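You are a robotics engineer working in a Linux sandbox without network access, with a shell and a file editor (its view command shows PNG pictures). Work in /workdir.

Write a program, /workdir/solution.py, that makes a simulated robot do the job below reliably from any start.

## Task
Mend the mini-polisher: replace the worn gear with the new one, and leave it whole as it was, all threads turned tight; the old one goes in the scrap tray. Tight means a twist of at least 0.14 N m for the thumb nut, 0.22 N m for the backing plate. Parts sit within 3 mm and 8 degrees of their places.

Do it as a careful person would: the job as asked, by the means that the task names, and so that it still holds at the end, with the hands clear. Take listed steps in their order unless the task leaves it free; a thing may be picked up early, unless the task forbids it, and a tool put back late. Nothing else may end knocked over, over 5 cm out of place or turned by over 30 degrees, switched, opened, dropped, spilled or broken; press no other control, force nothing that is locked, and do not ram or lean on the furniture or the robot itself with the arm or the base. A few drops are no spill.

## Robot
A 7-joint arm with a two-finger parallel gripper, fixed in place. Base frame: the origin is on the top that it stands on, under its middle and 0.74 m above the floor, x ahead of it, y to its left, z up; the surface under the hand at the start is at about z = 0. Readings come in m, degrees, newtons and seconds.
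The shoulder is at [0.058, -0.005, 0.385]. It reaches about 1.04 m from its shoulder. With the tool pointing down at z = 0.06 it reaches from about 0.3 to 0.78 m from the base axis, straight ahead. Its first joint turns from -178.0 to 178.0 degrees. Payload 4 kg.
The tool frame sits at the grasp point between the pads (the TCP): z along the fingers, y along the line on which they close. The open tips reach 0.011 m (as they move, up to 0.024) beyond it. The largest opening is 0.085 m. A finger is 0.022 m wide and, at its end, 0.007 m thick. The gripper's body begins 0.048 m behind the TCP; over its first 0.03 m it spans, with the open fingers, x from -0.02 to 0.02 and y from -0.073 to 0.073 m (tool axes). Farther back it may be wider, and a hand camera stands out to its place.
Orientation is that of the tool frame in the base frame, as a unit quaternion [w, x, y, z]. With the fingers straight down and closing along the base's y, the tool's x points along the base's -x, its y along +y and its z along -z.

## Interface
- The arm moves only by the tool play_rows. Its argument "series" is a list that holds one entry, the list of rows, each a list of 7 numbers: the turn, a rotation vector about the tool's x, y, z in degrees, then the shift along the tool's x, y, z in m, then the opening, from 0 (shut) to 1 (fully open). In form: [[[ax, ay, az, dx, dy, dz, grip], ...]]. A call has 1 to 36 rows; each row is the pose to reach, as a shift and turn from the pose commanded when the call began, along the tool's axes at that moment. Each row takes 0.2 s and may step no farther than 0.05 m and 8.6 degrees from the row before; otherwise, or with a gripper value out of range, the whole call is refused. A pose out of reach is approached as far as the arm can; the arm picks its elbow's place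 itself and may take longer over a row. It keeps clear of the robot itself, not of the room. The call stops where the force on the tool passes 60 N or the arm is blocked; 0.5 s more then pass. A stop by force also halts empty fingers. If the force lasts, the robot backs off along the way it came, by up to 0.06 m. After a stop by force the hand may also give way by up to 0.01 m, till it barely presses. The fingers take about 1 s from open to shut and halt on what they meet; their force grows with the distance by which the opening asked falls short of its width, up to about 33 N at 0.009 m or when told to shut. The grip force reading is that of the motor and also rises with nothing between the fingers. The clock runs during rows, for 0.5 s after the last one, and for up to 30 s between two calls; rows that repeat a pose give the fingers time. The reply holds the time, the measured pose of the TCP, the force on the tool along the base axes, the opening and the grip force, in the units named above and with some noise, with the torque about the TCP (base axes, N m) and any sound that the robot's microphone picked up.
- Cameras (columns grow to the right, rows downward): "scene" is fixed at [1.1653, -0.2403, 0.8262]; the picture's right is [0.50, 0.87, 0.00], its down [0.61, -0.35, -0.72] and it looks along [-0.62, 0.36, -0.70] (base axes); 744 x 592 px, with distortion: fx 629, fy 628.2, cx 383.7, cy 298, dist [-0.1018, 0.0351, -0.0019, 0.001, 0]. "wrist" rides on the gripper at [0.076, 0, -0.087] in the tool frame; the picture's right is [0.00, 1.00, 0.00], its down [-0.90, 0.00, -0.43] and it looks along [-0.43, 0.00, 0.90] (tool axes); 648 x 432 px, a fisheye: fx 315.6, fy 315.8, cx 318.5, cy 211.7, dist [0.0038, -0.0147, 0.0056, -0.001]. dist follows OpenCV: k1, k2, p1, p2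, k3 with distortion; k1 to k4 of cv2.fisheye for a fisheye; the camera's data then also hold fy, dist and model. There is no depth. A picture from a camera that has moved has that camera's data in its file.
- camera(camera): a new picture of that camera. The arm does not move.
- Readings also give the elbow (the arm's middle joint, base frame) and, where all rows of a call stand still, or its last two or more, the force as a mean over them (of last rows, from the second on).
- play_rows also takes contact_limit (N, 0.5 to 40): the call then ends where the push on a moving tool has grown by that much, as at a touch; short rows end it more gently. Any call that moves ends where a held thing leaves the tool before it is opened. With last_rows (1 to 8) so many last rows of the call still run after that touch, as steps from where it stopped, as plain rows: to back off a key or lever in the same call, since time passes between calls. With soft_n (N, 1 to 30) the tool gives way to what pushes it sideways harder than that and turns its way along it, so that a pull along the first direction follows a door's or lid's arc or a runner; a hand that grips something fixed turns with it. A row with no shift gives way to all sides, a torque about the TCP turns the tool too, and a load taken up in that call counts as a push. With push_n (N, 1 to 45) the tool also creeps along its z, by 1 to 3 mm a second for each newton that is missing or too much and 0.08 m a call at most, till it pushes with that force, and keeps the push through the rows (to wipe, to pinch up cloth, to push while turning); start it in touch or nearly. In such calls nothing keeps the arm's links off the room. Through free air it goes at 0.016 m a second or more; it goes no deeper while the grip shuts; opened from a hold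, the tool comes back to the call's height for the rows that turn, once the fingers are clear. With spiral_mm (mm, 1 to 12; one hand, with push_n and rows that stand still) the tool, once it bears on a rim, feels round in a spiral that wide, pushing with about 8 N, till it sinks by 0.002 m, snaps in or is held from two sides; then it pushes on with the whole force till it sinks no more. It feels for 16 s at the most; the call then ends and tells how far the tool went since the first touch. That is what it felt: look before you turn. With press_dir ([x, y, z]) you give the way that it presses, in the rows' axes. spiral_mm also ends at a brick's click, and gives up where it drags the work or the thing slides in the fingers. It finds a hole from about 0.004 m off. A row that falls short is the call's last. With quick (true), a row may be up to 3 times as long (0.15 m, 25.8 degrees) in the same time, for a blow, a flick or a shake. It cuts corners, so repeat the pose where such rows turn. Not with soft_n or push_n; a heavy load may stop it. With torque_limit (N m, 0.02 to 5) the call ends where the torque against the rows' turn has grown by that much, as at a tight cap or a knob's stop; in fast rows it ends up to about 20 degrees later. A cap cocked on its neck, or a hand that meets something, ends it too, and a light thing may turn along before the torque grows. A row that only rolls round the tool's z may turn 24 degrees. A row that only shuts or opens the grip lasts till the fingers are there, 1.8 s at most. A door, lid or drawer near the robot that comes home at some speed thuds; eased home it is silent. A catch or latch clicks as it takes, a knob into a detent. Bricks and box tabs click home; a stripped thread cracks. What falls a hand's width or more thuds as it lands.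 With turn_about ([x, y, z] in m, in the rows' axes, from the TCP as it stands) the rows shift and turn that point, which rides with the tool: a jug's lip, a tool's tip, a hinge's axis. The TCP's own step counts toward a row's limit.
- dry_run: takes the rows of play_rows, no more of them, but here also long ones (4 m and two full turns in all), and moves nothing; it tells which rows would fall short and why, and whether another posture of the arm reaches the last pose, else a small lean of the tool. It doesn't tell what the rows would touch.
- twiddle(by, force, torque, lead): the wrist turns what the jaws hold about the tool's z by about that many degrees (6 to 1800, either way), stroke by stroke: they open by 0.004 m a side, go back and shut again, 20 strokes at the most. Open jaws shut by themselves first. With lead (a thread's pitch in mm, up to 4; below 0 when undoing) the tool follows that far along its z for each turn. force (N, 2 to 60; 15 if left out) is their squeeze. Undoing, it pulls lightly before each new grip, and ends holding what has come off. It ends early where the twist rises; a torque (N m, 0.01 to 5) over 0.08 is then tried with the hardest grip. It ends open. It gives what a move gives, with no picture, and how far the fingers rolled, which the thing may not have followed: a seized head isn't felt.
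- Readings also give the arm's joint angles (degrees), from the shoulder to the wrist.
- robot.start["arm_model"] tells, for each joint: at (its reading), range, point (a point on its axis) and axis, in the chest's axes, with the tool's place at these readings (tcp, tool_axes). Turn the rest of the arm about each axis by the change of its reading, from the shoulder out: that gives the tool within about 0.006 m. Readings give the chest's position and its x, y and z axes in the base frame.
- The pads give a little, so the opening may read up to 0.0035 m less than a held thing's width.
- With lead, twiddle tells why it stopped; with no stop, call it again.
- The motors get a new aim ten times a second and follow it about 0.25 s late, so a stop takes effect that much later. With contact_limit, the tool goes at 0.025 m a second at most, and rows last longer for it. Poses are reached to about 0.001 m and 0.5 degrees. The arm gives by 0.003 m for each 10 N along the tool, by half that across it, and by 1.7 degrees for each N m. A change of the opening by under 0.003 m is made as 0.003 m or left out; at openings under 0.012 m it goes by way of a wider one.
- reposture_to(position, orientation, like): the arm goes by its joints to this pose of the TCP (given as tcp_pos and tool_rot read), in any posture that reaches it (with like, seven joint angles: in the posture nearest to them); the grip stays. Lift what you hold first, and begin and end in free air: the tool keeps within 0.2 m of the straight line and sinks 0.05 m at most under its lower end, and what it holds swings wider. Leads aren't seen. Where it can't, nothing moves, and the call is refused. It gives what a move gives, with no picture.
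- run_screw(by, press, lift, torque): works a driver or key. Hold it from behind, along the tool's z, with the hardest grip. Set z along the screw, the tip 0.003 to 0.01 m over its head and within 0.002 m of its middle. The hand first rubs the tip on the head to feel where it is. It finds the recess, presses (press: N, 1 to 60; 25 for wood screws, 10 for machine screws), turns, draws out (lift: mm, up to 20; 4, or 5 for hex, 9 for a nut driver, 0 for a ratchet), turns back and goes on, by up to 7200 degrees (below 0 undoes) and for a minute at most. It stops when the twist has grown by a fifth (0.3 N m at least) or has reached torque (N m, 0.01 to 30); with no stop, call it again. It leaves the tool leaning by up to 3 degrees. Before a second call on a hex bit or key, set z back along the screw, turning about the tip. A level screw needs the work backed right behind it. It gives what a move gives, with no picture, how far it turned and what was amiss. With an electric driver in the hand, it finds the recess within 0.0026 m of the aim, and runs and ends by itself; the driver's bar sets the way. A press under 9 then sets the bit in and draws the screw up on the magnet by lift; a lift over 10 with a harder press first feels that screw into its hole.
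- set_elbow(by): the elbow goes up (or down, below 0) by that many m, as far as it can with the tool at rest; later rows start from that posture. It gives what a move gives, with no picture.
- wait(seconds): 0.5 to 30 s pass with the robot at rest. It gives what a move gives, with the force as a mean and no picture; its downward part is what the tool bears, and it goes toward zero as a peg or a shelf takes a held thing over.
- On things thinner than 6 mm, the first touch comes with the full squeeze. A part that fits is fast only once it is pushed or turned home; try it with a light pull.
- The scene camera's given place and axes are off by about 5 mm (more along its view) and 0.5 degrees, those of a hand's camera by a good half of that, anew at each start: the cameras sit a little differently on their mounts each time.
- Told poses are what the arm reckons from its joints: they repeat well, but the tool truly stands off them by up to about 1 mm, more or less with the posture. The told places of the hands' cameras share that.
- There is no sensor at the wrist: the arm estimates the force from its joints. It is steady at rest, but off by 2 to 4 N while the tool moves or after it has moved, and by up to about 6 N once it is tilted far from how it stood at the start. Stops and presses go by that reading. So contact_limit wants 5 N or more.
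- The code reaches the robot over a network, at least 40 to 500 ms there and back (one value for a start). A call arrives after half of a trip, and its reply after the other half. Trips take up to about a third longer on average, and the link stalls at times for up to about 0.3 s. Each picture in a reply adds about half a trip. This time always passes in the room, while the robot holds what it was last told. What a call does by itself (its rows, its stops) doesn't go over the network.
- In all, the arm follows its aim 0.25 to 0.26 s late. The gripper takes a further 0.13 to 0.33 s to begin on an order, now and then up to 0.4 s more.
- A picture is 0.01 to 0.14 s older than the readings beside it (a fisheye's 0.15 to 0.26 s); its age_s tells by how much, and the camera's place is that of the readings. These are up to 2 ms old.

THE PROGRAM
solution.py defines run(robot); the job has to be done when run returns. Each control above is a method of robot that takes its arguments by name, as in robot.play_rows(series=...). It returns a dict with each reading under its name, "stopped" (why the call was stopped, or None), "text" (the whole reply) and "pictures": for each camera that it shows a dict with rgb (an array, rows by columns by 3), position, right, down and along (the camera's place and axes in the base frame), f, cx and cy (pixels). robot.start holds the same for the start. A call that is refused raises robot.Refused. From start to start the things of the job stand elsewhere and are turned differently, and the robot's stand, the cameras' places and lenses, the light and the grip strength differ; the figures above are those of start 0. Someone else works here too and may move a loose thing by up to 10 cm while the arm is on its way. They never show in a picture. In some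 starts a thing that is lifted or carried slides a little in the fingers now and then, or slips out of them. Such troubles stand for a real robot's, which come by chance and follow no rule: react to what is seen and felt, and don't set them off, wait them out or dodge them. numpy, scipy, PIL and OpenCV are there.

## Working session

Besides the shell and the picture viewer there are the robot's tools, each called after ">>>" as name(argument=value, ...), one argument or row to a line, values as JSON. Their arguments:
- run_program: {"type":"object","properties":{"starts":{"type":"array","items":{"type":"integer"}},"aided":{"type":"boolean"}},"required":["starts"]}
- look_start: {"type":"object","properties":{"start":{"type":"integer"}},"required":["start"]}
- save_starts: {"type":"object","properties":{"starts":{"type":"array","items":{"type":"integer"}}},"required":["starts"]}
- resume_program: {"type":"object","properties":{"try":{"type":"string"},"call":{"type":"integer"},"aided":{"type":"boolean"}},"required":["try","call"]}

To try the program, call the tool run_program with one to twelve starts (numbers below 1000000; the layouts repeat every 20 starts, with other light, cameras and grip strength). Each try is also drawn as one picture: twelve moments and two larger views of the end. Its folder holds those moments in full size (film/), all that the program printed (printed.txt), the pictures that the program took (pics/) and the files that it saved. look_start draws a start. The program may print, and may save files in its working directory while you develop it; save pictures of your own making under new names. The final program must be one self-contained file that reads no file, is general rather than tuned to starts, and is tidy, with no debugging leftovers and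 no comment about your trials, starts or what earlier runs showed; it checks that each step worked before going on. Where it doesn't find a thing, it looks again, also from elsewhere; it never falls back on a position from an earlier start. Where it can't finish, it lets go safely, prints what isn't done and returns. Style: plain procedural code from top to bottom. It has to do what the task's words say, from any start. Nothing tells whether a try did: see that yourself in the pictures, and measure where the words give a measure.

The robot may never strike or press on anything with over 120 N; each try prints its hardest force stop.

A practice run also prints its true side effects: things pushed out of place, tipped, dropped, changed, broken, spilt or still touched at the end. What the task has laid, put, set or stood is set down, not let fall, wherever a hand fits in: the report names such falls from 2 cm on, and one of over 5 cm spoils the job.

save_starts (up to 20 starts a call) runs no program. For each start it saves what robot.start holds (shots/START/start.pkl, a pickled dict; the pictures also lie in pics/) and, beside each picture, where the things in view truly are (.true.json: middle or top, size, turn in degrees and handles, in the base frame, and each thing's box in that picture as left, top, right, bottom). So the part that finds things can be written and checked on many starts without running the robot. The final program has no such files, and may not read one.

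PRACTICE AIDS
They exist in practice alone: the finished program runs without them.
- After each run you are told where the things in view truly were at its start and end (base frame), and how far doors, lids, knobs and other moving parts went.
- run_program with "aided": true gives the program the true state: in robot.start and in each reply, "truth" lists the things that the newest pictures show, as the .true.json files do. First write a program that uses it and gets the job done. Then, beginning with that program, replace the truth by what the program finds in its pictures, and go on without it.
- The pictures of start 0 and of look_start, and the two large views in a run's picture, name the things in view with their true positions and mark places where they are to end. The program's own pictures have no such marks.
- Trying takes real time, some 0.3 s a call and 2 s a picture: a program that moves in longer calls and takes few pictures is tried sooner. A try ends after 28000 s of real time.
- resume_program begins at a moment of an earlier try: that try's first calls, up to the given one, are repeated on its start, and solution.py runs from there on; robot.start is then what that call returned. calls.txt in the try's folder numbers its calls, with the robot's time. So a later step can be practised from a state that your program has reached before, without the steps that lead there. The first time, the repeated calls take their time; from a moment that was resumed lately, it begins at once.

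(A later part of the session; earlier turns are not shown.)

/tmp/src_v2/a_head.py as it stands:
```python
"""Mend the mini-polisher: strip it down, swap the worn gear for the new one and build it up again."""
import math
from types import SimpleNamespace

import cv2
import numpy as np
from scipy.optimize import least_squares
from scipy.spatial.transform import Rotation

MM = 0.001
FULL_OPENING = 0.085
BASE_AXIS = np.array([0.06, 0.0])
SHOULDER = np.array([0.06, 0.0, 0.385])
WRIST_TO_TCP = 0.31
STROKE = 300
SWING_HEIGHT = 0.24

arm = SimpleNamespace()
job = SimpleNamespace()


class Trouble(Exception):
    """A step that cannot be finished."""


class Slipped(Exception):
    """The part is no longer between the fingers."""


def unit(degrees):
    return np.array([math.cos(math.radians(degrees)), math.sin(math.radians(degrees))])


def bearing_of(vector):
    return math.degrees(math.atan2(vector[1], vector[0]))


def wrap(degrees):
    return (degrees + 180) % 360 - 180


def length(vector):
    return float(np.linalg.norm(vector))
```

```bash
cd /workdir && cat src/a_head.py src/a_parts.py src/h_run.py src/g_work.py
```

```text
"""Mend the mini-polisher: strip it down, swap the worn gear for the new one and build it up again."""
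import itertools
import math
from types import SimpleNamespace

import cv2
import numpy as np
from scipy.optimize import least_squares
from scipy.spatial.transform import Rotation

MM = 0.001
FULL_OPENING = 0.085
BASE_AXIS = np.array([0.06, 0.0])
SHOULDER = np.array([0.06, 0.0, 0.385])
WRIST_TO_TCP = 0.31
STROKE = 300
SWING_HEIGHT = 0.24
UNFIT = 100.0

arm = SimpleNamespace()
job = SimpleNamespace()


class Trouble(Exception):
    """A step that cannot be finished."""


class Slipped(Exception):
    """The part is no longer between the fingers."""


def unit(degrees):
    return np.array([math.cos(math.radians(degrees)), math.sin(math.radians(degrees))])


def bearing_of(vector):
    return math.degrees(math.atan2(vector[1], vector[0]))


def wrap(degrees):
    return (degrees + 180) % 360 - 180


def length(vector):
    return float(np.linalg.norm(vector))


def layer(size, low, high, tint=None, offset=0):
    """A round or oblong slice of a part, in mm: the rims of its two faces, and its colour (None for a hole)."""
    if isinstance(size, tuple):
        outline = np.array([[1, 1], [-1, 1], [-1, -1], [1, -1]]) * size
    else:
        outline = np.array([size * unit(angle) for angle in range(0, 360, 15)])
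    rims = [np.column_stack([outline + [0, offset], np.full(len(outline), z)]) for z in (low, high)]
    return SimpleNamespace(rims=np.array(rims) * MM, middle=(low + high) / 2 * MM, tint=tint)


def bore(radius, low, high, offset=0):
    return [layer(radius, z, z, offset=offset) for z in (low - 0.1, high + 0.1)]


def part_model(name, width, span, height, seat, grasp, edges, face, layers, rests, waist,
               stud=0, pitch=0.0, thread=0.0, twist=0.0, push_fit=False, squeeze=0.0):
    """A part, in mm. It is gripped across `width`, with the fingertips `grasp` above its foot, and its foot belongs at
    the height `seat`, on the spindle or on a stud. From above it shows circular `edges` and a coloured ring (`face`).
    Once fallen, it comes to lie at one of the tilts in `rests` and is gripped by its `waist` (width, height)."""
    return SimpleNamespace(name=name, width=width * MM, span=span * MM, height=height * MM, seat=seat * MM,
                           grasp=grasp * MM, edges=[r * MM for r in edges],
                           face=(face[0] * MM, face[1] * MM, face[2]), layers=layers, rests=rests,
                           waist=(waist[0] * MM, waist[1] * MM), stud=stud,
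                           pitch=pitch * MM, thread=thread * MM, twist=twist, push_fit=push_fit, squeeze=squeeze * MM)


PAD = part_model('foam pad', 56, 56, 22, 142.5, 4, [27.5], (0, 24, 'green'),
                 [layer(26, 0, 2, 'pale'), layer(28, 2, 22, 'green')], (0, 90, 180), (56, 12), squeeze=42)
PLATE = part_model('backing plate', 50, 50, 23, 119, 13, [22.8, 24.8], (0, 20, 'dark'),
                   [layer(4, -0.1, -0.1), layer(11, 0, 13, 'dark'), layer(25, 13, 22.5, 'brass'),
                    layer(23, 22.5, 23, 'dark')], (0, 48, 180), (50, 18), pitch=1.5, thread=5, twist=0.45)
COLLAR = part_model('dust collar', 32, 32, 12, 107, 1.5, [6, 15.6], (7.5, 14, 'blue'),
                    [layer(16, 0, 12, 'blue'), *bore(6, 0, 12)], (0, 90), (32, 6))
SEAL = part_model('grease seal', 27, 27, 8, 99, 1.2, [5.2, 13.2], (6.5, 12, 'pale'),
                  [layer(13.5, 0, 8, 'pale'), *bore(5.2, 0, 8)], (0, 90), (27, 4), push_fit=True)
RIGHT_NUT, LEFT_NUT = (part_model(name, 22, 22, 26, 83, 15, [3.45, 10.4], (4.5, 9.5, 'brass'),
                                  [layer(7.5, 0, 14, 'brass'), layer(11, 14, 26, 'brass'), *bore(3.4, 0, 26)],
                                  (0, 83, 180), (22, 20), stud=side, pitch=1, thread=6, twist=0.24)
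                       for name, side in (('right thumb nut', -1), ('left thumb nut', 1)))
COVER = part_model('gear cover', 42, 113, 24, 75, 12, [6, 20.6], (8, 19, 'pale'),
                   [layer(16, -0.1, -0.1), layer((11, 56.5), 0, 8, 'pale'), layer(29, 0, 8, 'pale'),
                    layer(21, 8, 24, 'pale'), layer(6, 24.1, 24.1), *bore(4, 0, 8, 46), *bore(4, 0, 8, -46)],
                   (0, 180), (58, 4))
BEARING = part_model('ball bearing', 30, 30, 9, 85, 1.2, [5, 7.8, 12.5, 14.6], (8.5, 11.8, 'blue'),
                     [layer(15, 0.2, 8.8, 'pale'), *(layer(12.5, z, z, 'blue') for z in (0.1, 8.9)),
                      *(layer(7.8, z, z, 'pale') for z in (0, 9)), *bore(5, 0, 9)], (0, 90), (30, 4.5), push_fit=True)
WORN_GEAR, NEW_GEAR = (part_model(name, 22, 51, 22, 63, 13, [5.5, 10.5], (6.5, 20, tint),
                                  [layer(24.5, 0, 9, tint), layer(10.5, 9, 22, tint), *bore(5.5, 0, 22)],
                                  (0, 136, 180), (49, 4.5))
                       for name, tint in (('worn gear', 'brown'), ('new gear', 'brass')))
TAKING_APART = [PAD, PLATE, COLLAR, SEAL, RIGHT_NUT, LEFT_NUT, COVER, BEARING, WORN_GEAR]
PUTTING_TOGETHER = [NEW_GEAR, BEARING, COVER, LEFT_NUT, RIGHT_NUT, SEAL, COLLAR, PLATE, PAD]
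ALL_PARTS = TAKING_APART + [NEW_GEAR]

SPINDLE_TOP, STUD_TOP, STUD_OFFSET, EAR_HEIGHT = 0.131, 0.095, 0.046, 0.008
TRAY_AREA, TRAY_RIM, TRAY_FLOOR = 0.13 * 0.11, 0.03, 0.004
# The polisher as blocks: from, to (toward its tail), half width, height.
POLISHER_BLOCKS = [(-0.06, 0.25, 0.05, 0.01), (-0.035, 0.27, 0.035, 0.095), (-0.012, 0.012, 0.058, 0.11),
                   (-0.028, 0.028, 0.028, 0.165)]


# ---------------------------------------------------------------- the job

def locate_polisher():
    """Find the polisher roughly, looking from other places too if need be."""
    pictures = list(arm.robot.start['pictures'].values())
    for direction in (0, 50, -50, 100, -100, None):
        for picture in pictures:
            rough = spot_polisher(picture)
            if rough:
                travel(rough[0], rough[1], height=0.33)
                close = spot_polisher(look())
                if close:
                    return close
        if direction is not None:
            for step in np.linspace(outward(arm.place), direction, 4)[1:]:
                move([*(BASE_AXIS + 0.45 * unit(step)), 0.42], step)
            pictures = [look(), look('scene')]
    raise Trouble('the polisher is nowhere to be seen')


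def survey():
    """Measure the polisher and the camera's mount, and find the free side of the bench, the new gear and the tray."""
    for attempt in range(3):
        job.spindle, job.heading = locate_polisher()
        pictures = []
        for turn in (0, 90, 180, -90):
            heading = outward(job.spindle) + np.clip(wrap(job.heading + turn - outward(job.spindle)), -155, 155)
            travel(job.spindle, heading, height=0.205 + 0.02 * attempt)
            pictures.append(look())
        wide = [look_at(on_polisher(0.05, 0.17 * side), height=0.31) for side in (1, -1)]
        fitted = fit_polisher(pictures + wide, job.spindle, job.heading)
        if fitted:
            break
    else:
        raise Trouble('the thumb nuts cannot be made out')
    job.spindle, job.heading = fitted
    room = {side: np.sum(bench_room(picture, on_polisher(0.03, 0.22 * side), 0.2)[0] > 0.04)
            for side, picture in zip((1, -1), wide)}
    job.side = max(room, key=room.get)
    job.ears = job.heading + 90 * job.side
    log('side', job.side, room)  # DBG
    gears = [seen for picture in wide + pictures for seen in [spot_part(picture, NEW_GEAR, job.spindle, 0.36)] if seen]
    if gears:
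        job.places[NEW_GEAR.name] = max(gears, key=lambda seen: seen.score).place
    search(NEW_GEAR)
    job.tray = find_tray(look('scene'))
    for along, across in ((0.35, 0), (0.2, 0.2), (0.2, -0.2), (-0.15, 0)):
        if job.tray is None:
            job.tray = find_tray(look_at(on_polisher(along, across), height=0.35))
    truth('tray'); log('tray', job.tray)  # DBG
    if job.tray is None:
        raise Trouble('the scrap tray is nowhere to be seen')
    survey_parking()


def withdraw():
    """Set down whatever is still in the hand, and raise the open hand clear."""
    try:
        if job.hold:
            park()
    except (Trouble, Slipped):
        if job.hold:
            descend(0.02, step=4 * MM)
            let_go(job.hold.part)
    if arm.opening < 0.01:
        jaws(arm.reply['grip_width'] + 10 * MM)
    move([*arm.place[:2], max(arm.place[2], 0.28)])


def run(robot):
    job.mount, job.hold, job.places, job.stack_top = np.zeros(6), None, {}, PAD.seat + PAD.height
    steps = [('find the polisher, the new gear and the scrap tray', survey, ())]
    steps += [(f'take off the {part.name}', remove, (part,)) for part in TAKING_APART]
    steps += [(f'fit the {part.name}', install, (part,)) for part in PUTTING_TOGETHER]
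    wake(robot)
    for index, (_, step, arguments) in enumerate(steps):
        try:
            log('=====', steps[index][0]); DBG.part = arguments[0].name if arguments else None; dump(index)  # DBG
            step(*arguments)
        except (Trouble, robot.Refused) as trouble:
            print(f'Stopped: {trouble}. Not done:', '; '.join(words for words, _, _ in steps[index:]))
            break
    else:
        print('The new gear is in, the polisher is whole and tight, and the worn gear is in the scrap tray.')
    withdraw()
    look('scene'); truth('')  # DBG
# ---------------------------------------------------------------- work on the polisher

def working_heading(part, post, undoing):
    if part.pitch:
        return outward(post) + (-STROKE if undoing else STROKE) / 2
    return job.heading + 90 * job.side if part is COVER else job.heading


def feel_on_post(part):
    """Touch the part from above with a fingertip either side of its post; gives the height of its foot, or None."""
    post, post_top = post_of(part)
    opening = 14 * MM
    seated = part.seat + part.height + tip_reach(opening)
    travel(post, arm.heading if part.pitch else job.heading, opening=opening)
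    move([*post, seated + post_top - part.seat + 5 * MM], hold=2)
    excess = descend(seated, beyond=5 * MM, step=4 * MM)
    log('feel', part.name, excess * 1000)  # DBG
    return part.seat + excess if excess > -3.5 * MM else None


def holds_on_thread(post):
    """Pull lightly on the gripped part; tells whether its thread holds it, and if so slackens the pull again."""
    start, commanded = tcp()[2], arm.place.copy()
    shove(post, 6 * MM)
    if tcp()[2] - start > 4.3 * MM:
        return False
    move(commanded, free=False)
    return True


def unscrew(part, foot):
    """Undo a threaded part stroke by stroke until it comes away in the hand."""
    post, _ = post_of(part)
    for _ in range(18):
        if not grip(part, part.width):
            raise Slipped
        rise = np.clip(part.seat + part.thread + 0.5 * MM - foot, 0, part.pitch * STROKE / 360)
        roll(-STROKE, -rise)
        foot += rise
        if foot > part.seat + part.thread - 0.3 * MM and not holds_on_thread(post):
            return
        jaws(part.width + 8 * MM)
        roll(arm.heading - outward(post) + STROKE / 2)
    raise Trouble(f'the {part.name} does not come off its thread')


def wring(post, height):
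    """Work a gripped push-fit part along the spindle, twisting it to and fro, until the TCP is at that height."""
    sense, idle = np.sign(height - tcp()[2]), 0
    shove(post, sense * 5 * MM)
    while sense * (height - tcp()[2]) > 0.8 * MM and idle < 3:
        before, lag = tcp()[2], abs(arm.place[2] - tcp()[2])
        roll(90 if arm.heading > outward(post) else -90, -sense * np.clip(11 * MM - lag, 0, 5 * MM))
        idle = idle + 1 if sense * (tcp()[2] - before) < 0.4 * MM else 0
    move([*post, tcp()[2]], free=False)
    return idle < 3


def take_off(part, foot):
    """Lift the part whose foot is at that height off its spindle or stud."""
    post, post_top = post_of(part)
    grasp = part.grasp + tip_reach(part.squeeze or part.width)
    travel(post, working_heading(part, post, True), opening=part.width + (14 if part.squeeze else 10) * MM)
    move([*post, foot + part.height - part.grasp + grasp + 6 * MM])
    if descend(foot + grasp, beyond=0, step=4 * MM) > 3 * MM:
        raise Slipped
    if part.pitch:
        unscrew(part, foot)
        foot = tcp()[2] - grasp
    elif not grip(part, part.width):
        raise Slipped
    take_hold(part, np.array([*post, foot]))
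    if part.push_fit and not wring(post, post_top + grasp + 2 * MM):
        let_go(part)
        raise Slipped
    move([*post, max(post_top + grasp + 0.014, arm.place[2])], step=0.01)


def remove(part):
    """Take a part off the polisher and put it by; if it gets away, find it and take it again."""
    job.places[part.name] = post_of(part)[0]
    for attempt in range(8):
        try:
            foot = feel_on_post(part) if attempt else part.seat
            if foot is None:
                pick_up(part)
            else:
                take_off(part, foot)
            job.stack_top = max(SPINDLE_TOP, part.seat)
            scrap() if part is WORN_GEAR else park()
            return
        except Slipped:
            log('SLIPPED', part.name)  # DBG
            job.places[part.name] = tcp()[:2]
            jaws(part.width + 10 * MM)
    raise Trouble(f'the {part.name} keeps slipping from the fingers')


def bring_over(part):
    """Carry the part just picked up to above its post; tells whether it still sits in the hand as it was gripped."""
    post, post_top = post_of(part)
    if job.hold.lean and part.pitch:
        return False
    gripped = None if part.squeeze else see_in_hand()
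    heading = working_heading(part, post, False)
    if part is COVER:
        heading -= job.hold.ears
    travel(tcp_for([*post, 0], heading), heading, job.hold.lean)
    move(tcp_for([*post, post_top + 6 * MM], arm.heading))
    if part.squeeze:
        return True
    now = see_in_hand()
    return gripped is not None and now is not None and length(now - gripped) < 1.6 * MM


def lower_onto_post(part):
    """Lower the held part over its post, feeling around for it if need be; tells whether it went on."""
    post, post_top = post_of(part)
    rest = post_top - 1.7 * MM if part.push_fit else part.seat + part.thread
    heading, start = arm.heading, post_top + 3 * MM
    nudges = [np.zeros(2)] + [size * unit(angle) for size, count in ((1.1 * MM, 6), (2.2 * MM, 8))
                              for angle in heading + np.arange(count) * 360 / count]
    for index, nudge in enumerate(nudges):
        turn = (0, 1.5, -1.5)[index % 3] if part is COVER else 0
        move(tcp_for([*(post + nudge), start], heading + turn), heading + turn, free=False)
        excess = descend(tcp_for([*post, rest], heading)[2], step=(2 if rest > post_top - 0.015 else 3) * MM)
        log('lowered', part.name, index, excess * 1000)  # DBG
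        if excess < (1.4 if part.push_fit else 2.5) * MM or part.squeeze:
            return True
        start = rest + excess + 2.5 * MM
        move(arm.place + [0, 0, 2.5 * MM], free=False)
    return False


def start_thread(part):
    """Turn the held part on its post under light pressure until the thread has it."""
    post, _ = post_of(part)
    move(arm.place - [0, 0, 1 * MM], free=False)
    for stroke in range(3):
        if stroke:
            move([*arm.place[:2], tcp()[2] + 1.5 * MM], free=False)
            roll(-STROKE)
            move(arm.place - [0, 0, 3.5 * MM], free=False)
        roll(STROKE, part.pitch * STROKE / 360)
        move([*arm.place[:2], tcp()[2]], free=False)
        if holds_on_thread(post):
            return True
        descend(arm.place[2] - 6 * MM)
    return False


def twisted_tight(part):
    """Let the wrist try the twist that the part is to have; tells whether the part stood up to it."""
    arm.reply = arm.robot.twiddle(by=60, force=30, torque=part.twist, lead=part.pitch / MM)
    show(arm.reply)  # DBG
    arm.opening = arm.reply['grip_width']
    arm.heading = outward(arm.place) + arm.reply['joint angles'][6]
    resync()
    return 'rose' in (arm.reply['stopped'] or '')


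def screw_home(part):
    """Run a started part down its thread and tighten it."""
    post, _ = post_of(part)
    lowest = part.seat + part.grasp + tip_reach(part.width)
    turned = STROKE
    for _ in range(16):
        move([*post, arm.place[2]], opening=part.width + 8 * MM, hold=3, free=False)
        roll(arm.heading - outward(post) - STROKE / 2)
        jaws(0)
        start = arm.heading
        sink = np.clip(arm.place[2] - lowest, 0, part.pitch * STROKE / 360)
        free_run = roll(STROKE, sink, torque_limit=part.twist * (0.9 if part.stud else 0.7))
        turned += start - arm.heading
        log('turned', turned)  # DBG
        if not free_run or turned > 360 * part.thread / part.pitch + STROKE:
            jaws(part.width + 8 * MM)
            if twisted_tight(part):
                return True
    return False


def press_home(part):
    """With the fingertips resting on a push-fit part, press it down until it is seated."""
    post, _ = post_of(part)
    seated = part.seat + part.height + tip_reach(arm.opening)
    for _ in range(24):
        shove(post, -5 * MM)
        if lift_force() > (25 if tcp()[2] < seated + 1.2 * MM else 48):
            break
    move([*post, tcp()[2]], free=False)
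    return part.seat + tcp()[2] - seated


def put_on(part):
    """Get the held part onto its post and let go of it there; tells whether that worked."""
    if not (bring_over(part) and lower_onto_post(part)):
        return False
    if part.pitch and not start_thread(part):
        return False
    if part.push_fit:
        wring(tcp()[:2], tcp_for([*job.spindle, part.seat + 1 * MM], arm.heading)[2])
    job.places.pop(part.name)
    job.hold = None
    if part.pitch and not screw_home(part):
        raise Trouble(f'the {part.name} does not come tight')
    jaws(part.width + (14 if part.squeeze else 10) * MM)
    return True


def sits_centred(part):
    """Tells whether a picture from straight above shows the part on the spindle's axis."""
    travel(job.spindle - 0.076 * unit(job.heading), job.heading, height=0.22)
    found = find_upright(look(), part, job.spindle, 0.02, part.seat)
    truth(part.name)  # DBG
    log('centred', [(np.round((f.place - job.spindle) * 1000, 2).tolist(), round(f.score, 2), round(f.agreed, 2)) for f in found])  # DBG
    return bool(found) and length(found[0].place - job.spindle) < 2 * MM


def install(part):
    """Fetch a part, fit it and check that it is home; if it is not, take it off and start over."""
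    on_post = False
    for _ in range(10):
        try:
            fitted = False
            if not on_post:
                pick_up(part)
                fitted = put_on(part)
                if not fitted:
                    log('NOT ON', part.name)  # DBG
                    park()
                    continue
            job.stack_top = max(SPINDLE_TOP, part.seat + part.height)
            foot, on_post = feel_on_post(part), False
            if foot is None:
                continue
            if part.push_fit:
                foot = press_home(part)
            log('foot', part.name, (foot - part.seat) * 1000)  # DBG
            in_order = fitted or not (part.pitch or part is COVER)
            if foot < part.seat + 2 * MM and in_order and (part is not PAD or sits_centred(part)):
                job.places.pop(part.name, None)
                return
            take_off(part, foot)
            park()
        except Slipped:
            log('SLIPPED', part.name)  # DBG
            job.places[part.name] = tcp()[:2]
            on_post = length(tcp()[:2] - post_of(part)[0]) < 0.04
            jaws(part.width + 10 * MM)
    raise Trouble(f'the {part.name} cannot be fitted')
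```

```bash
cd /workdir && cat src/d_arm.py src/e_plan.py
```

```text
# ---------------------------------------------------------------- arm

def axes_of(quaternion):
    return Rotation.from_quat(np.roll(quaternion, -1)).as_matrix()


def tool_axes(heading, lean=0.0):
    """Fingers down with the camera's side toward the heading; a lean swings the fingertips toward that side."""
    return Rotation.from_euler('ZY', [heading, -lean], degrees=True).as_matrix() @ np.diag([1.0, -1.0, -1.0])


def tip_reach(width):
    """How far the fingertips reach beyond the TCP at that opening."""
    link = 0.05715
    sine = 0.6428 - (FULL_OPENING - width) / 2 / link
    return 0.011 + link * (math.sqrt(1 - sine * sine) - 0.766)


def outward(place):
    """The heading that points away from the robot at that place; the wrist is in mid-range there."""
    return bearing_of(np.asarray(place)[:2] - BASE_AXIS)


def tcp():
    return np.array(arm.reply['tcp_pos'])


def lift_force():
    return arm.reply.get('mean force', arm.reply['force'])[2]


def resync():
    """Take the measured pose as the commanded one."""
    arm.place, arm.axes, arm.samples = tcp(), axes_of(arm.reply['tool_rot']), 1
    arm.heading += wrap(bearing_of([-arm.axes[1, 1], arm.axes[0, 1]]) - arm.heading)
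    arm.lean = bearing_of([-arm.axes[2, 2], arm.axes[2, 0]])


def between_fingers(part, width=None):
    """Tells whether the fingers, closed on the part, have it; where a width is given, whether they have it there."""
    if part.squeeze:
        return arm.reply['grip_force'] > 0.6
    if width is None:
        return arm.reply['grip_width'] > 4 * MM
    return width - 4 * MM < arm.reply['grip_width'] < width + 3 * MM


def grip(part, width=None):
    """Close the fingers on a part; tells whether they have it. Foam of unknown width is squeezed bit by bit."""
    jaws(part.squeeze)
    while width is None and arm.opening > 0.014 and arm.reply['grip_force'] < 2.5:
        jaws(arm.opening - 7 * MM)
    return between_fingers(part, width)


def row_to(pose):
    """The turn and shift that lead from the commanded pose to another: x, y, z, heading and lean."""
    return [*Rotation.from_matrix(arm.axes.T @ tool_axes(*pose[3:])).as_rotvec(degrees=True),
            *(pose[:3] - arm.place) @ arm.axes]


def series_of(rows):
    return [[[*map(float, row), min(1.0, arm.opening / FULL_OPENING)] for row in rows]]


def can_follow(route):
    """Tells whether the arm could go through these poses from where it is."""
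    route = np.vstack([[*arm.place, arm.heading, arm.lean], route])
    poses = [start + (end - start) * share for start, end in zip(route, route[1:]) for share in (0.25, 0.5, 0.75, 1)]
    DBG.n += 1  # DBG
    text = arm.robot.dry_run(series=series_of(map(row_to, poses)))['text']
    log('dry', route[-1], text[:130])  # DBG
    return 'every row is in reach' in text


def play(rows, **options):
    """Play rows at the present opening; tells whether they ran to their end."""
    arm.reply = arm.robot.play_rows(series=series_of(rows), **options)
    show(arm.reply)  # DBG
    if job.hold and ('left the tool' in (arm.reply['stopped'] or '') or not between_fingers(job.hold.part)):
        job.hold = None
        resync()
        raise Slipped
    return not arm.reply['stopped'] and 'out of reach' not in arm.reply['text']


def move(place=None, heading=None, lean=None, opening=None, step=0.04, hold=0, free=True, **options):
    """Go straight to a pose; tells whether it was reached. In free air the readings trim the commanded pose."""
    start = np.array([*arm.place, arm.heading, arm.lean])
    goal = np.array([*(arm.place if place is None else place), arm.heading if heading is None else heading,
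                     arm.lean if lean is None else lean])
    if opening is not None:
        arm.opening = opening
    way = goal - start
    count = max(1, math.ceil(length(way[:3]) / step), math.ceil(np.abs(way[3:]).sum() / 7.5))
    for first in range(0, count, 22):
        poses = [start + way * (i + 1) / count for i in range(first, min(count, first + 22))]
        rows = [row_to(pose) for pose in poses]
        if not play(rows + rows[-1:] * hold, **options):
            if arm.reply['stopped'] and length(way[3:]) < 1 < length(way[:3]) / MM:
                along = way[:3] / length(way[:3])
                arm.place = arm.place + along * ((tcp() - arm.place) @ along)
            else:
                resync()
            return False
        arm.place, arm.heading, arm.lean = poses[-1][:3], poses[-1][3], poses[-1][4]
        arm.axes = tool_axes(arm.heading, arm.lean)
        if free and length(way[:3]) > 5 * MM:
            arm.samples += 1
            gain = max(1 / arm.samples, 0.1)
            turn = Rotation.from_matrix(arm.axes.T @ axes_of(arm.reply['tool_rot'])).as_rotvec()
            arm.place = arm.place + gain * (tcp() - arm.place)
            arm.axes = arm.axes @ Rotation.from_rotvec(gain * turn).as_matrix()
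    return True


def jaws(opening):
    """Open or shut the fingers; gives the width that they come to."""
    arm.opening = opening
    play([[0] * 6])
    return arm.reply['grip_width']


def roll(degrees, sink=0.0, **options):
    """Turn about the upright tool, clockwise seen from above, and sink meanwhile; tells whether it got there."""
    count = max(1, math.ceil(abs(degrees) / 22))
    done = play([[0, 0, degrees * i / count, 0, 0, sink * i / count] for i in range(1, count + 1)], **options)
    share = 1.0
    if not done:
        middle = arm.heading - degrees / 2
        now = axes_of(arm.reply['tool_rot'])
        share = 0.5 - wrap(bearing_of(now[:, 0]) - middle) / degrees
    arm.place = arm.place - [0, 0, sink * share]
    arm.heading -= degrees * share
    arm.axes = arm.axes @ Rotation.from_euler('z', degrees * share, degrees=True).as_matrix()
    return done


def descend(height, beyond=5 * MM, step=2 * MM):
    """Go down gently to meet something with the TCP at about that height; gives how far above it the hand stands."""
    for _ in range(6):
        if move([*arm.place[:2], height - beyond], step=step, free=False, contact_limit=6):
            break
        stopped_at = tcp()[2]
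        if stopped_at < height + 1.5 * MM:
            break
        move(arm.place - [0, 0, 2.5 * MM], hold=2, free=False)
        if stopped_at - tcp()[2] < 1.2 * MM:
            move([*arm.place[:2], tcp()[2]], free=False)
            break
    return tcp()[2] - height


def shove(axis, rise):
    """Push or pull one step along an upright axis, allowing for the way the loaded arm bends outward."""
    load = tcp()[2] - arm.place[2] - rise / 2
    return move([*(axis - 0.42 * load * unit(outward(axis))), arm.place[2] + rise], hold=2, free=False)


def look(camera='wrist'):
    """A picture, taken once the arm has come to rest."""
    arm.reply = arm.robot.wait(seconds=0.5)
    DBG.n += 1  # DBG
    reply = arm.robot.camera(camera=camera)
    keep(reply, camera)  # DBG
    return reply['pictures'][camera]


def unwind():
    """Raise the hand and bring the arm into the posture from which the wrist can roll far both ways."""
    direction = outward(arm.place)
    place = [*map(float, BASE_AXIS + 0.42 * unit(direction)), 0.45]
    move([*arm.place[:2], max(arm.place[2], SWING_HEIGHT)])
    move(place, lean=0)
    for turn in (0, 90, -90):
        orientation = np.roll(Rotation.from_matrix(tool_axes(direction + turn)).as_quat(), 1)
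        try:
            arm.reply = arm.robot.reposture_to(position=place, orientation=orientation.tolist(),
                                               like=[direction, 20, 0, 85, 0, 80, turn])
        except arm.robot.Refused as refusal:
            log('refused', refusal)  # DBG
            continue
        show(arm.reply)  # DBG
        log(arm.reply['joint angles'])  # DBG
        arm.heading = direction + turn
        resync()
        return


def wake(robot):
    """Take over the arm as it stands."""
    arm.robot, arm.reply, arm.opening = robot, robot.start, FULL_OPENING
    joints = robot.start['joint angles']
    arm.heading = outward(tcp()) + joints[6]
    resync()
    if min(joints[1], joints[3], joints[5]) < 0 or max(abs(joints[2]), abs(joints[4])) > 90:
        unwind()


# ---------------------------------------------------------------- room for the hand

def on_polisher(along, across):
    return job.spindle + along * unit(job.heading) + across * unit(job.heading + 90)


def post_of(part):
    """Where the spindle or stud of a part stands, and the height of its top."""
    if part.stud:
        return on_polisher(0, part.stud * STUD_OFFSET), STUD_TOP
    return job.spindle, max(SPINDLE_TOP, part.seat)


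def polisher_gap(points, headroom=0.01):
    """The level distance from each point to those bits of the polisher that reach up to it, or nearly."""
    points = np.asarray(points)
    along, across = ((points[..., :2] - job.spindle) @ unit(job.heading + turn) for turn in (0, 90))
    gap = np.ones(along.shape)
    for start, end, half_width, top in POLISHER_BLOCKS:
        distance = np.hypot(along - np.clip(along, start, end), across - np.clip(across, -half_width, half_width))
        gap = np.where(points[..., 2] < top + headroom, np.minimum(gap, distance), gap)
    return gap


def hand_points(place, axes, opening):
    """Points on the outside of the fingers, and of the rest of the hand with its camera, in the base frame."""
    fingers = [[x, side * (opening / 2 + y), tip_reach(opening) - z]
               for x in (-0.011, 0, 0.011) for side in (-1, 1) for y, z in ((0.002, 0), (0.008, 0), (0.014, 0.025))]
    knuckles = [[x, side * (0.045 + opening / 3), -0.045] for x in (-0.02, 0.02) for side in (-1, 1)]
    palm = [[*(0.053 * unit(angle)), z] for angle in range(0, 360, 45) for z in (-0.082, -0.14)]
    camera = [[x, y, z] for x, z in ((0.06, -0.07), (0.087, -0.085), (0.1, -0.125)) for y in (-0.025, 0.025)]
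    return place + np.array(fingers) @ axes.T, place + np.array(knuckles + palm + camera) @ axes.T


def in_reach(place, axes):
    return 0.255 < length(place - WRIST_TO_TCP * axes[:, 2] - SHOULDER) < 0.715


def reachable_heading(heading, place):
    """The same heading, counted so that the wrist has it within its range at that place."""
    return outward(place) + wrap(heading - outward(place))


def gaps_at(room, points):
    """What a map of the room on the bench holds at a two-dimensional array of points."""
    gaps, places = room
    return sample(gaps.astype(np.float32), (points[..., :2] - places[0, 0]) / (places[0, 1, 0] - places[0, 0, 0]))


def pose_cost(place, heading, lean, opening, room=None):
    """How unfit a low pose of the hand is: out of reach, near the polisher or over things on the bench."""
    axes = tool_axes(heading, lean)
    fingers, body = hand_points(place, axes, opening)
    finger_gap, body_gap = polisher_gap(fingers, 0.0).min(), polisher_gap(body).min()
    if (not in_reach(place, axes) or not in_reach(place + [0, 0, 0.05], axes) or min(finger_gap, body_gap) <= 0
            or abs(wrap(heading - outward(place))) > 160 or body[:, 2].min() < 0.007):
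        return UNFIT
    cost = 15 * ramp(finger_gap, 0.006, 0) + 25 * ramp(body_gap, 0.02, 0)
    if room is not None:
        under_fingers, under_body = (gaps_at(room, points[None])[0] for points in (fingers, body))
        cost += 3 * np.mean(under_fingers < 0.004) + 3 * np.mean(under_body < 0.004)
        cost += 15 * np.any((under_body < 0.015) & (body[:, 2] < 0.035))
    return cost


def lean_cost(place, heading, lean):
    """How unfit a leaning pose is for the wrist: near the polisher, on the cluttered side or in line with the arm."""
    fingerward = tool_axes(heading, lean)[:, 2]
    wrist = place - np.outer([0.18, 0.25, WRIST_TO_TCP], fingerward) - [0, 0, 0.06]
    cluttered = ramp(-job.side * (wrist[-1, :2] - job.spindle) @ unit(job.heading + 90), -0.05, 0.1)
    in_line = ramp(abs(wrap(bearing_of(fingerward) - outward(place))), 60, 35)
    return (UNFIT * ramp(polisher_gap(wrist).min(), 0.07, 0.045) + abs(lean) / 30
            + ramp(abs(lean), 15, 45) * (15 * cluttered + 8 * in_line))


def travel(place, heading, lean=0.0, opening=None, height=0.0):
    """Go to above a place, high enough for the hand and what it holds to pass over the polisher."""
    below_tcp = length(job.hold.foot) if job.hold else tip_reach(0)
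    height = max(height, job.stack_top + 0.014 + below_tcp)
    heading = reachable_heading(heading, place)
    if arm.place[2] < height - 0.004:
        move([*arm.place[:2], height])
    if abs(arm.lean) < 0.5 and abs(heading - arm.heading) > 60:
        on_the_way = outward(arm.place) + np.clip(heading - outward(arm.place), -STROKE / 2, STROKE / 2)
        roll(arm.heading - on_the_way)
    if not move([*place[:2], height], heading, lean, opening):
        unwind()
        move([*place[:2], height], heading, lean)


def look_at(place, heading=None, height=0.25):
    """A picture of the bench around a place, from as near above it as the arm can come."""
    heading = job.heading if heading is None else heading
    stand = place - 0.03 * unit(heading) - BASE_AXIS
    travel(BASE_AXIS + stand / length(stand) * np.clip(length(stand), 0.3, 0.66), heading, height=height)
    return look()


def room_for(part, wanted):
    """The nearest spot on the bench that has the wanted room to spare around a part, or else the roomiest:
    how much it has, its place, and the direction for the cover's ears."""
    gaps, places = job.room
    gaps = np.minimum(gaps, polisher_gap(np.dstack([places, np.zeros(gaps.shape)])) - 0.05)
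    for other in ALL_PARTS:
        if other is not part and other.name in job.places:
            gaps = np.minimum(gaps, np.linalg.norm(places - job.places[other.name], axis=2) - other.span / 2)
    radius = np.linalg.norm(places - BASE_AXIS, axis=2)
    spare = [np.where((radius > 0.33) & (radius < 0.67), gaps - part.waist[0] / 2, -1.0)]
    directions = range(0, 180, 15)
    if part is COVER:
        at_ears = [[gaps_at((gaps, places), places + side * STUD_OFFSET * unit(direction)) for side in (-1, 1)]
                   for direction in directions]
        spare = np.minimum(spare, np.min(at_ears, 1) - 0.012)
    merit = 20 * np.minimum(spare, wanted) - np.linalg.norm(places - job.spindle, axis=2)
    index, row, column = np.unravel_index(np.argmax(merit), merit.shape)
    return float(spare[index][row, column]), places[row, column], directions[index]
```

```bash
cd /workdir && cat src/f_hand.py src/f_right.py
```

```text
# ---------------------------------------------------------------- holding, picking up and setting down

def take_hold(part, foot, upright_lean=0.0):
    """Note how the part sits in the hand: where its foot is, and the lean of the tool at which it stands upright."""
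    job.hold = SimpleNamespace(part=part, foot=(foot - tcp()) @ arm.axes * [1, 0, 1], lean=upright_lean,
                               ears=job.ears - arm.heading)


def let_go(part):
    job.hold = None
    jaws(part.width + 10 * MM)


def tcp_for(foot, heading):
    """Where the TCP must be for the held part to stand upright with its foot there."""
    return np.asarray(foot) - tool_axes(heading, job.hold.lean) @ job.hold.foot


def see_in_hand():
    """How the held part seems to sit: its shift in the tool's x and y, and that of the cover's ear; None if unseen."""
    picture, part = look(), job.hold.part
    axes = axes_of(arm.reply['tool_rot'])
    foot = tcp() + axes @ job.hold.foot
    found = find_upright(picture, part, foot[:2], 0.006, foot[2], by_colour=False)
    truth(part.name[-6:])  # DBG
    log('in hand', part.name, 'hold', job.hold.foot * 1000, [(np.round((f.place - foot[:2]) @ axes[:2, :2] * 1000, 2).tolist(), round(f.score, 2), round(f.agreed, 2)) for f in found])  # DBG
    if not found:
        return None
    ear = 0.0
    if part is COVER:
        ears = find_ears(picture, found[0].place, foot[2], arm.heading)
        log('ears', ears, bearing_of(axes[:, 0]))  # DBG
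        if ears is None:
            return None
        ear = math.radians(wrap(ears - bearing_of(axes[:, 0]))) * STUD_OFFSET
    return np.array([*(found[0].place - foot[:2]) @ axes[:2, :2], ear])


def is_taken(place, part):
    """Tells whether some part other than this one is known to be at that place."""
    return any(length(place - other) < 0.016 for name, other in job.places.items() if name != part.name)


def spot_part(picture, part, near, within):
    """Where a picture shows the part upright on the bench, and not another one or a look-alike; None if it does not."""
    look_alikes = [other for other in ALL_PARTS if other.face != part.face and 2 * other.span > part.span]
    found = find_upright(picture, part, near, within)
    truth(part.name[-6:])  # DBG
    log('spot', part.name, [(np.round(f.place, 4).tolist(), round(f.score, 2), round(f.agreed, 2)) for f in found])  # DBG
    for seen in found:
        if seen.score < 0.45 or is_taken(seen.place, part):
            continue
        rivals = [rival.score + rival.agreed
                  for other in look_alikes for rival in find_upright(picture, other, seen.place, 0.01)]
        log('rivals', np.array(rivals))  # DBG
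        seen.ears = find_ears(picture, seen.place, 0.0, job.ears) if part is COVER else 0.0
        if seen.score + seen.agreed > max([0.9] + rivals) and seen.ears is not None:
            return seen
    return None


def fallen_places(picture, part, near, tried):
    """Places in a picture where the part may be lying, other than those already tried or taken by other parts."""
    places = []
    for pose in spot_fallen(picture, part, near, 0.2):
        place = pose.middle[:2]
        log('fallen?', part.name, pose.middle, round(tilt_of(pose.turn)), pose.score) if pose.score > 0.25 else 0  # DBG
        if (pose.score > 0.28 and polisher_gap([*place, 0.03]) > 0 and not is_taken(place, part)
                and all(length(place - other) > 0.018 for other in tried + places)):
            places.append(place)
    return places[:2]


def search(part):
    """Look for a part where it was last seen and then all around the polisher. Gives the sighting and its picture,
    or nothing if the part had fallen over and has been turned, so that it must be looked for anew."""
    around = [on_polisher(along, across * job.side) for along, across in
              ((0, 0.2), (-0.15, 0), (0, -0.15), (0.2, 0.2), (-0.2, 0.2), (0.25, -0.1), (-0.2, -0.15), (0.35, 0.1))]
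    last = job.places.get(part.name, job.spindle)
    around.sort(key=lambda place: length(place - last))
    tried = []
    for index, place in enumerate([last, last] + around):
        picture = look_at(place, job.heading + 90 * job.side * (index == 1), 0.3 if index else 0.2)
        seen = spot_part(picture, part, place, 0.22 if index else 0.13)
        for lying in fallen_places(picture, part, place, tried) if index and not seen else []:
            picture = look_at(lying, height=0.2)
            seen = spot_part(picture, part, lying, 0.03)
            if seen:
                break
            if stand_up(part, lying):
                return None
            tried.append(lying)
        if seen:
            job.places[part.name] = seen.place
            return seen, picture
    raise Trouble(f'the {part.name} is nowhere to be seen')


def grasp_place(part, place, heading, lean):
    tips = np.array([*place, part.grasp + 0.011 * abs(math.sin(math.radians(lean)))])
    return tips - tip_reach(part.squeeze or part.width) * tool_axes(heading, lean)[:, 2]


def plan_grasp(part, seen, picture):
    """The heading and lean at which the hand best gets at a part on the bench, or None if it cannot."""
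    room = bench_room(picture, seen.place, 0.15)
    wish = seen.ears if part is COVER else outward(seen.place) + 120 if part.pitch else job.heading
    headings = [reachable_heading(wish + turn, seen.place) for turn in range(0, 360, 180 if part is COVER else 15)]

    def cost(pose):
        heading, lean = pose
        return (pose_cost(grasp_place(part, seen.place, heading, lean), heading, lean, part.width + 14 * MM, room)
                + 4 * (lean != 0) + abs(lean) / 10 + abs(wrap(heading - wish)) / 200)

    for heading, lean in sorted(((h, lean) for h in headings for lean in (0, 8, -8, 16, -16, 24, 32)), key=cost)[:30]:
        place = grasp_place(part, seen.place, heading, lean)
        if cost((heading, lean)) < UNFIT / 2 and can_follow([[*place[:2], 0.18, heading, lean], [*place, heading, lean]]):
            log('plan', part.name, heading, lean, cost((heading, lean)))  # DBG
            return heading, lean
    return None


def grip_upright(part, seen, picture):
    """Look again from close by at a part that stands on the bench, and grip it; tells whether it is in the hand."""
    plan = plan_grasp(part, seen, picture)
    if not plan:
        return False
    heading, lean = plan
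    hover = grasp_place(part, seen.place, heading, lean) + [0, 0, 0.04]
    travel(hover, heading, lean, part.width + 14 * MM)
    move(hover)
    close = spot_part(look(), part, seen.place, 0.012)
    if not close:
        return False
    job.places[part.name] = close.place
    if part is COVER:
        job.ears = close.ears
        heading += (close.ears - heading + 90) % 180 - 90
    place = grasp_place(part, close.place, heading, lean)
    move(place + [0, 0, part.height - part.grasp + 6 * MM], heading)
    if descend(place[2], beyond=0, step=4 * MM) > 4.5 * MM:
        return False
    if not grip(part, part.width):
        jaws(part.width + 14 * MM)
        return False
    take_hold(part, np.array([*close.place, 0.0]), lean)
    return True


def pick_up(part):
    """Find a part on the bench and grip it upright; where that fails, stand it on a free spot first."""
    for attempt in range(12):
        found = search(part)
        if found and grip_upright(part, *found):
            return
        if found and attempt:
            stand_up(part, job.places[part.name])
    raise Trouble(f'the {part.name} cannot be picked up')


def set_down(spot, ears):
    """Stand the held part on the bench; it stays in the hand if the bench is not felt where it should be."""
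    part, lean = job.hold.part, job.hold.lean
    headings = ears - job.hold.ears + np.array([0, 180]) if part is COVER else arm.heading + np.arange(0, 360, 15)
    heading = min(reachable_heading(headings, spot), key=lambda h: abs(h - arm.heading) / 200
                  + UNFIT * (abs(h - outward(spot)) > STROKE / 2)
                  + pose_cost(tcp_for([*spot, 0], h), h, lean, part.width + 10 * MM))
    place = tcp_for([*spot, 0], heading)
    travel(place, heading, lean)
    if part is COVER:
        job.ears = arm.heading + job.hold.ears
    move(place + [0, 0, 0.03])
    if not -0.011 < descend(place[2], beyond=0.012, step=3 * MM) < 0.018:
        return False
    let_go(part)
    job.places[part.name] = spot
    move(arm.place + [0, 0, 0.04])
    return True


def survey_parking(asides=(0.0,)):
    """Map the free room beside the polisher, where the arm reaches well; looks from aside see past a held part."""
    middle = min((on_polisher(along, 0.27 * job.side) for along in np.arange(-0.1, 0.35, 0.01)),
                 key=lambda place: abs(length(place - BASE_AXIS) - 0.52))
    pictures = [look_at(middle + aside * unit(job.heading), job.heading + 90 * job.side, 0.28) for aside in asides]
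    maps = [bench_room(picture, middle, 0.3) for picture in pictures]
    job.room = np.max([gaps for gaps, _ in maps], 0), maps[0][1]


def park():
    """Stand the held part on a free spot beside the polisher."""
    part = job.hold.part
    for attempt in range(4):
        spare, spot, ears = room_for(part, 0.03)
        log('park', part.name, spot, spare)  # DBG
        if (spare > 0.018 or attempt and spare > 0.008) and set_down(spot, ears):
            survey_parking()
            return
        survey_parking((-0.15, 0.0, 0.15))
    raise Trouble(f'there is no room to set down the {part.name}')


def lies_in_tray(part):
    picture = look()
    upright = find_upright(picture, part, job.tray, 0.045, TRAY_FLOOR)
    truth('worn')  # DBG
    log('in tray', [(np.round(f.place, 4).tolist(), round(f.score, 2), round(f.agreed, 2)) for f in upright])  # DBG
    return (any(seen.score > 0.45 for seen in upright)
            or any(pose.score > 0.28 for pose in spot_fallen(picture, part, job.tray, 0.0)))


def scrap():
    """Lay the held part in the scrap tray, leaning the hand as far as it takes to reach there."""
    part = job.hold.part
    for attempt in range(6):
        heading = outward(job.tray)
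        spot = job.tray - 0.008 * unit(heading)

        def pose(lean):
            dip = part.span / 2 * abs(math.sin(math.radians(lean - job.hold.lean)))
            return np.array([*spot, TRAY_FLOOR + dip]) - tool_axes(heading, lean) @ job.hold.foot

        lean = next((lean for lean in range(0, 45, 2) if in_reach(pose(lean), tool_axes(heading, lean))), 45)
        travel(pose(lean)[:2] - 0.03 * unit(heading), heading, max(lean, 15))
        seen = find_tray(look())
        log('tray', seen, job.tray, lean)  # DBG
        if seen is None:
            seen = find_tray(look('scene'))
        if seen is None or length(seen - job.tray) > 0.01:
            job.tray = job.tray if seen is None else seen
            if seen is not None or attempt < 2:
                continue
        spot = (job.tray if seen is None else seen) - 0.008 * unit(heading)
        move(pose(lean) + [0, 0, 0.09], lean=lean)
        move(pose(lean) + [0, 0, TRAY_RIM + 0.008])
        if -0.011 < descend(pose(lean)[2], beyond=0.012, step=3 * MM) < 0.015:
            let_go(part)
            job.places[part.name] = spot
            move(arm.place + [0, 0, 0.09])
            if not lies_in_tray(part):
                raise Slipped
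            return
    raise Trouble(f'the {part.name} cannot be laid in the scrap tray')


# ---------------------------------------------------------------- standing up a part that has fallen over

def inspect(part, near):
    """The pose of the part at about that place, from pictures from four sides, and a map of the room around it."""
    along, across = ((near - job.spindle) @ unit(job.heading + turn) for turn in (0, 90 * job.side))
    stands = [on_polisher(along + ahead, job.side * max(across + aside, min(across, -0.06)))
              for ahead, aside in ((0.03, 0.11), (0.08, 0), (0.03, -0.11), (-0.04, 0))]
    pictures = [look_at(stand, height=0.19) for stand in stands]
    pose = fit_pose(pictures, part, near)
    truth(part.name[-6:])  # DBG
    log('POSE', part.name, pose.middle, 'tilt', round(tilt_of(pose.turn)), 'dir', round(bearing_of(pose.turn[:, 2])), 'lift', pose.lift, 'score', pose.score)  # DBG
    return pose, bench_room(look_at(pose.middle[:2] - 0.03 * unit(job.heading), height=0.3), pose.middle[:2], 0.2)


def tilt_left(part, axis, lean):
    """How far off upright the part is with the hand at that lean, given its axis in the tool's frame."""
    upward = (tool_axes(0, lean) @ axis)[2]
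    return math.degrees(math.acos(np.clip(upward if 180 in part.rests else abs(upward), -1, 1)))


def tilt_cost(tilt):
    """A part that is let go when tilted by more than about 80 degrees is apt to fall back."""
    return tilt / 4 + 12 * ramp(tilt, 72, 85)


def turns_with_lean(axis):
    """Tells whether a part with this axis in the tool's frame lies squarely across the line on which the jaws close."""
    return abs(axis[1]) < 0.2


def wide_opening(part):
    return math.hypot(part.waist[0], part.height) + 12 * MM


def waist_grasps(part, pose, room):
    """Poses of the hand that grip a lying part, each with its cost. Cheap are those from which leaning the hand turns
    the part upright; the others serve to get it out of a tight corner."""
    waist = pose.middle + pose.turn[:, 2] * (part.waist[1] - part.height / 2)
    lengthwise = bearing_of(pose.turn[:, 1 if part is COVER else 2])
    grasps = []
    for turn, lean in itertools.product(range(0, 360, 15), (-50, -42, -30, -15, 0, 15, 30, 45, 55, 62)):
        heading = reachable_heading(lengthwise + turn, waist)
        axes = tool_axes(heading, lean)
        axis = pose.turn[:, 2] @ axes
        tilt = min(tilt_left(part, axis, later) for later in range(-48, 63, 5)) if turns_with_lean(axis) else 120
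        off_ears = abs(wrap(2 * turn)) / 2 if part is COVER else 0
        lowest = pose.lift + 2 * MM - 0.008 * axes[2, 2] + 0.011 * abs(axes[2, 0])
        for higher in (0, 4) if off_ears <= 45 else ():
            place = ([*waist[:2], max(waist[2], lowest + higher * MM)]
                     - (tip_reach(part.squeeze or part.waist[0]) - 0.008) * axes[:, 2])
            grasps.append((tilt_cost(tilt) + off_ears / 10 + higher + lean_cost(place, heading, lean)
                           + pose_cost(place, heading, lean, wide_opening(part), room),
                           np.array([*place, heading, lean])))
    return grasps


def righting_poses(part, turn, spot):
    """Poses of the hand that rest the held part on that spot, with their costs; `turn` is its turn in the hand."""
    width = arm.reply['grip_width']
    points = job.hold.foot + surface_points(part, turn)
    squarely = turns_with_lean(turn[:, 2]) and between_fingers(part, part.waist[0])
    poses = []
    for heading, lean in itertools.product(outward(spot) + np.arange(-150, 151, 15),
                                           [*range(-60, 64, 4), job.hold.lean] if squarely else [job.hold.lean]):
        axes = tool_axes(heading, lean)
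        lowest = min((points @ axes[2]).min(), hand_points(0, axes, width)[0][:, 2].min() - 1 * MM)
        place = np.array([*(spot - (axes @ job.hold.foot)[:2]), -lowest])
        poses.append((tilt_cost(tilt_left(part, turn[:, 2], lean)) + lean_cost(place, heading, lean)
                      + pose_cost(place, heading, lean, width, job.room), np.array([*place, heading, lean])))
    return poses


def route_to(pose):
    """The way down to a low pose, on which the hand leans fully only above that place."""
    here, there = [*arm.place[:2], SWING_HEIGHT, arm.heading], [*pose[:2], SWING_HEIGHT, pose[3]]
    return [[*here, arm.lean], [*here, np.clip(arm.lean, -25, 25)], [*there, np.clip(pose[4], -25, 25)],
            [*there, pose[4]], pose + [0, 0, 0.07, 0, 0]]


def swing_down(choices, slack):
    """Bring the hand down to the cheapest pose that it can reach; tells whether it came within `slack` of one."""
    poses = [pose for cost, pose in sorted(choices, key=lambda choice: choice[0]) if cost < 0.85 * UNFIT]
    for attempt in range(3 if poses else 0):
        if attempt:
            unwind()
        pose = next((pose for pose in poses[:30 + 60 * attempt] if can_follow(route_to(pose) + [pose])), None)
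        if pose is None:
            continue
        log('RIGHT pose', np.round(pose, 3).tolist(), 'cost', [round(cost, 1) for cost, other in choices if other is pose])  # DBG
        if all(move(stop[:3], *stop[3:]) for stop in route_to(pose)) and descend(pose[2], 0, 4 * MM) < slack:
            return True
        poses = [other for other in poses if abs(other[3] - pose[3]) > 20 or abs(other[4] - pose[4]) > 12]
    return False


def stand_up(part, near):
    """If the part lies at that place, carry it to a free spot and set it down there as upright as the wrist allows.
    Tells whether it was there; one that lay upside down needs this twice."""
    pose, room = inspect(part, near)
    if pose.score < 0.32:
        return False
    job.places[part.name] = pose.middle[:2]
    survey_parking()
    jaws(wide_opening(part))
    try:
        if swing_down(waist_grasps(part, pose, room), 5 * MM) and grip(part):
            take_hold(part, pose.middle, arm.lean)
            turn, spot = arm.axes.T @ pose.turn, room_for(part, 0.07)[1]
            if not swing_down(righting_poses(part, turn, spot), 12 * MM):
                raise Trouble(f'the {part.name} cannot be stood up')
            log('RIGHT released at tilt', tilt_left(part, turn[:, 2], arm.lean), spot)  # DBG
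            job.hold, job.places[part.name] = None, spot
    except Slipped:
        log('SLIPPED while righting', part.name)  # DBG
        job.places[part.name] = tcp()[:2]
    jaws(wide_opening(part))
    unwind()
    return True
```

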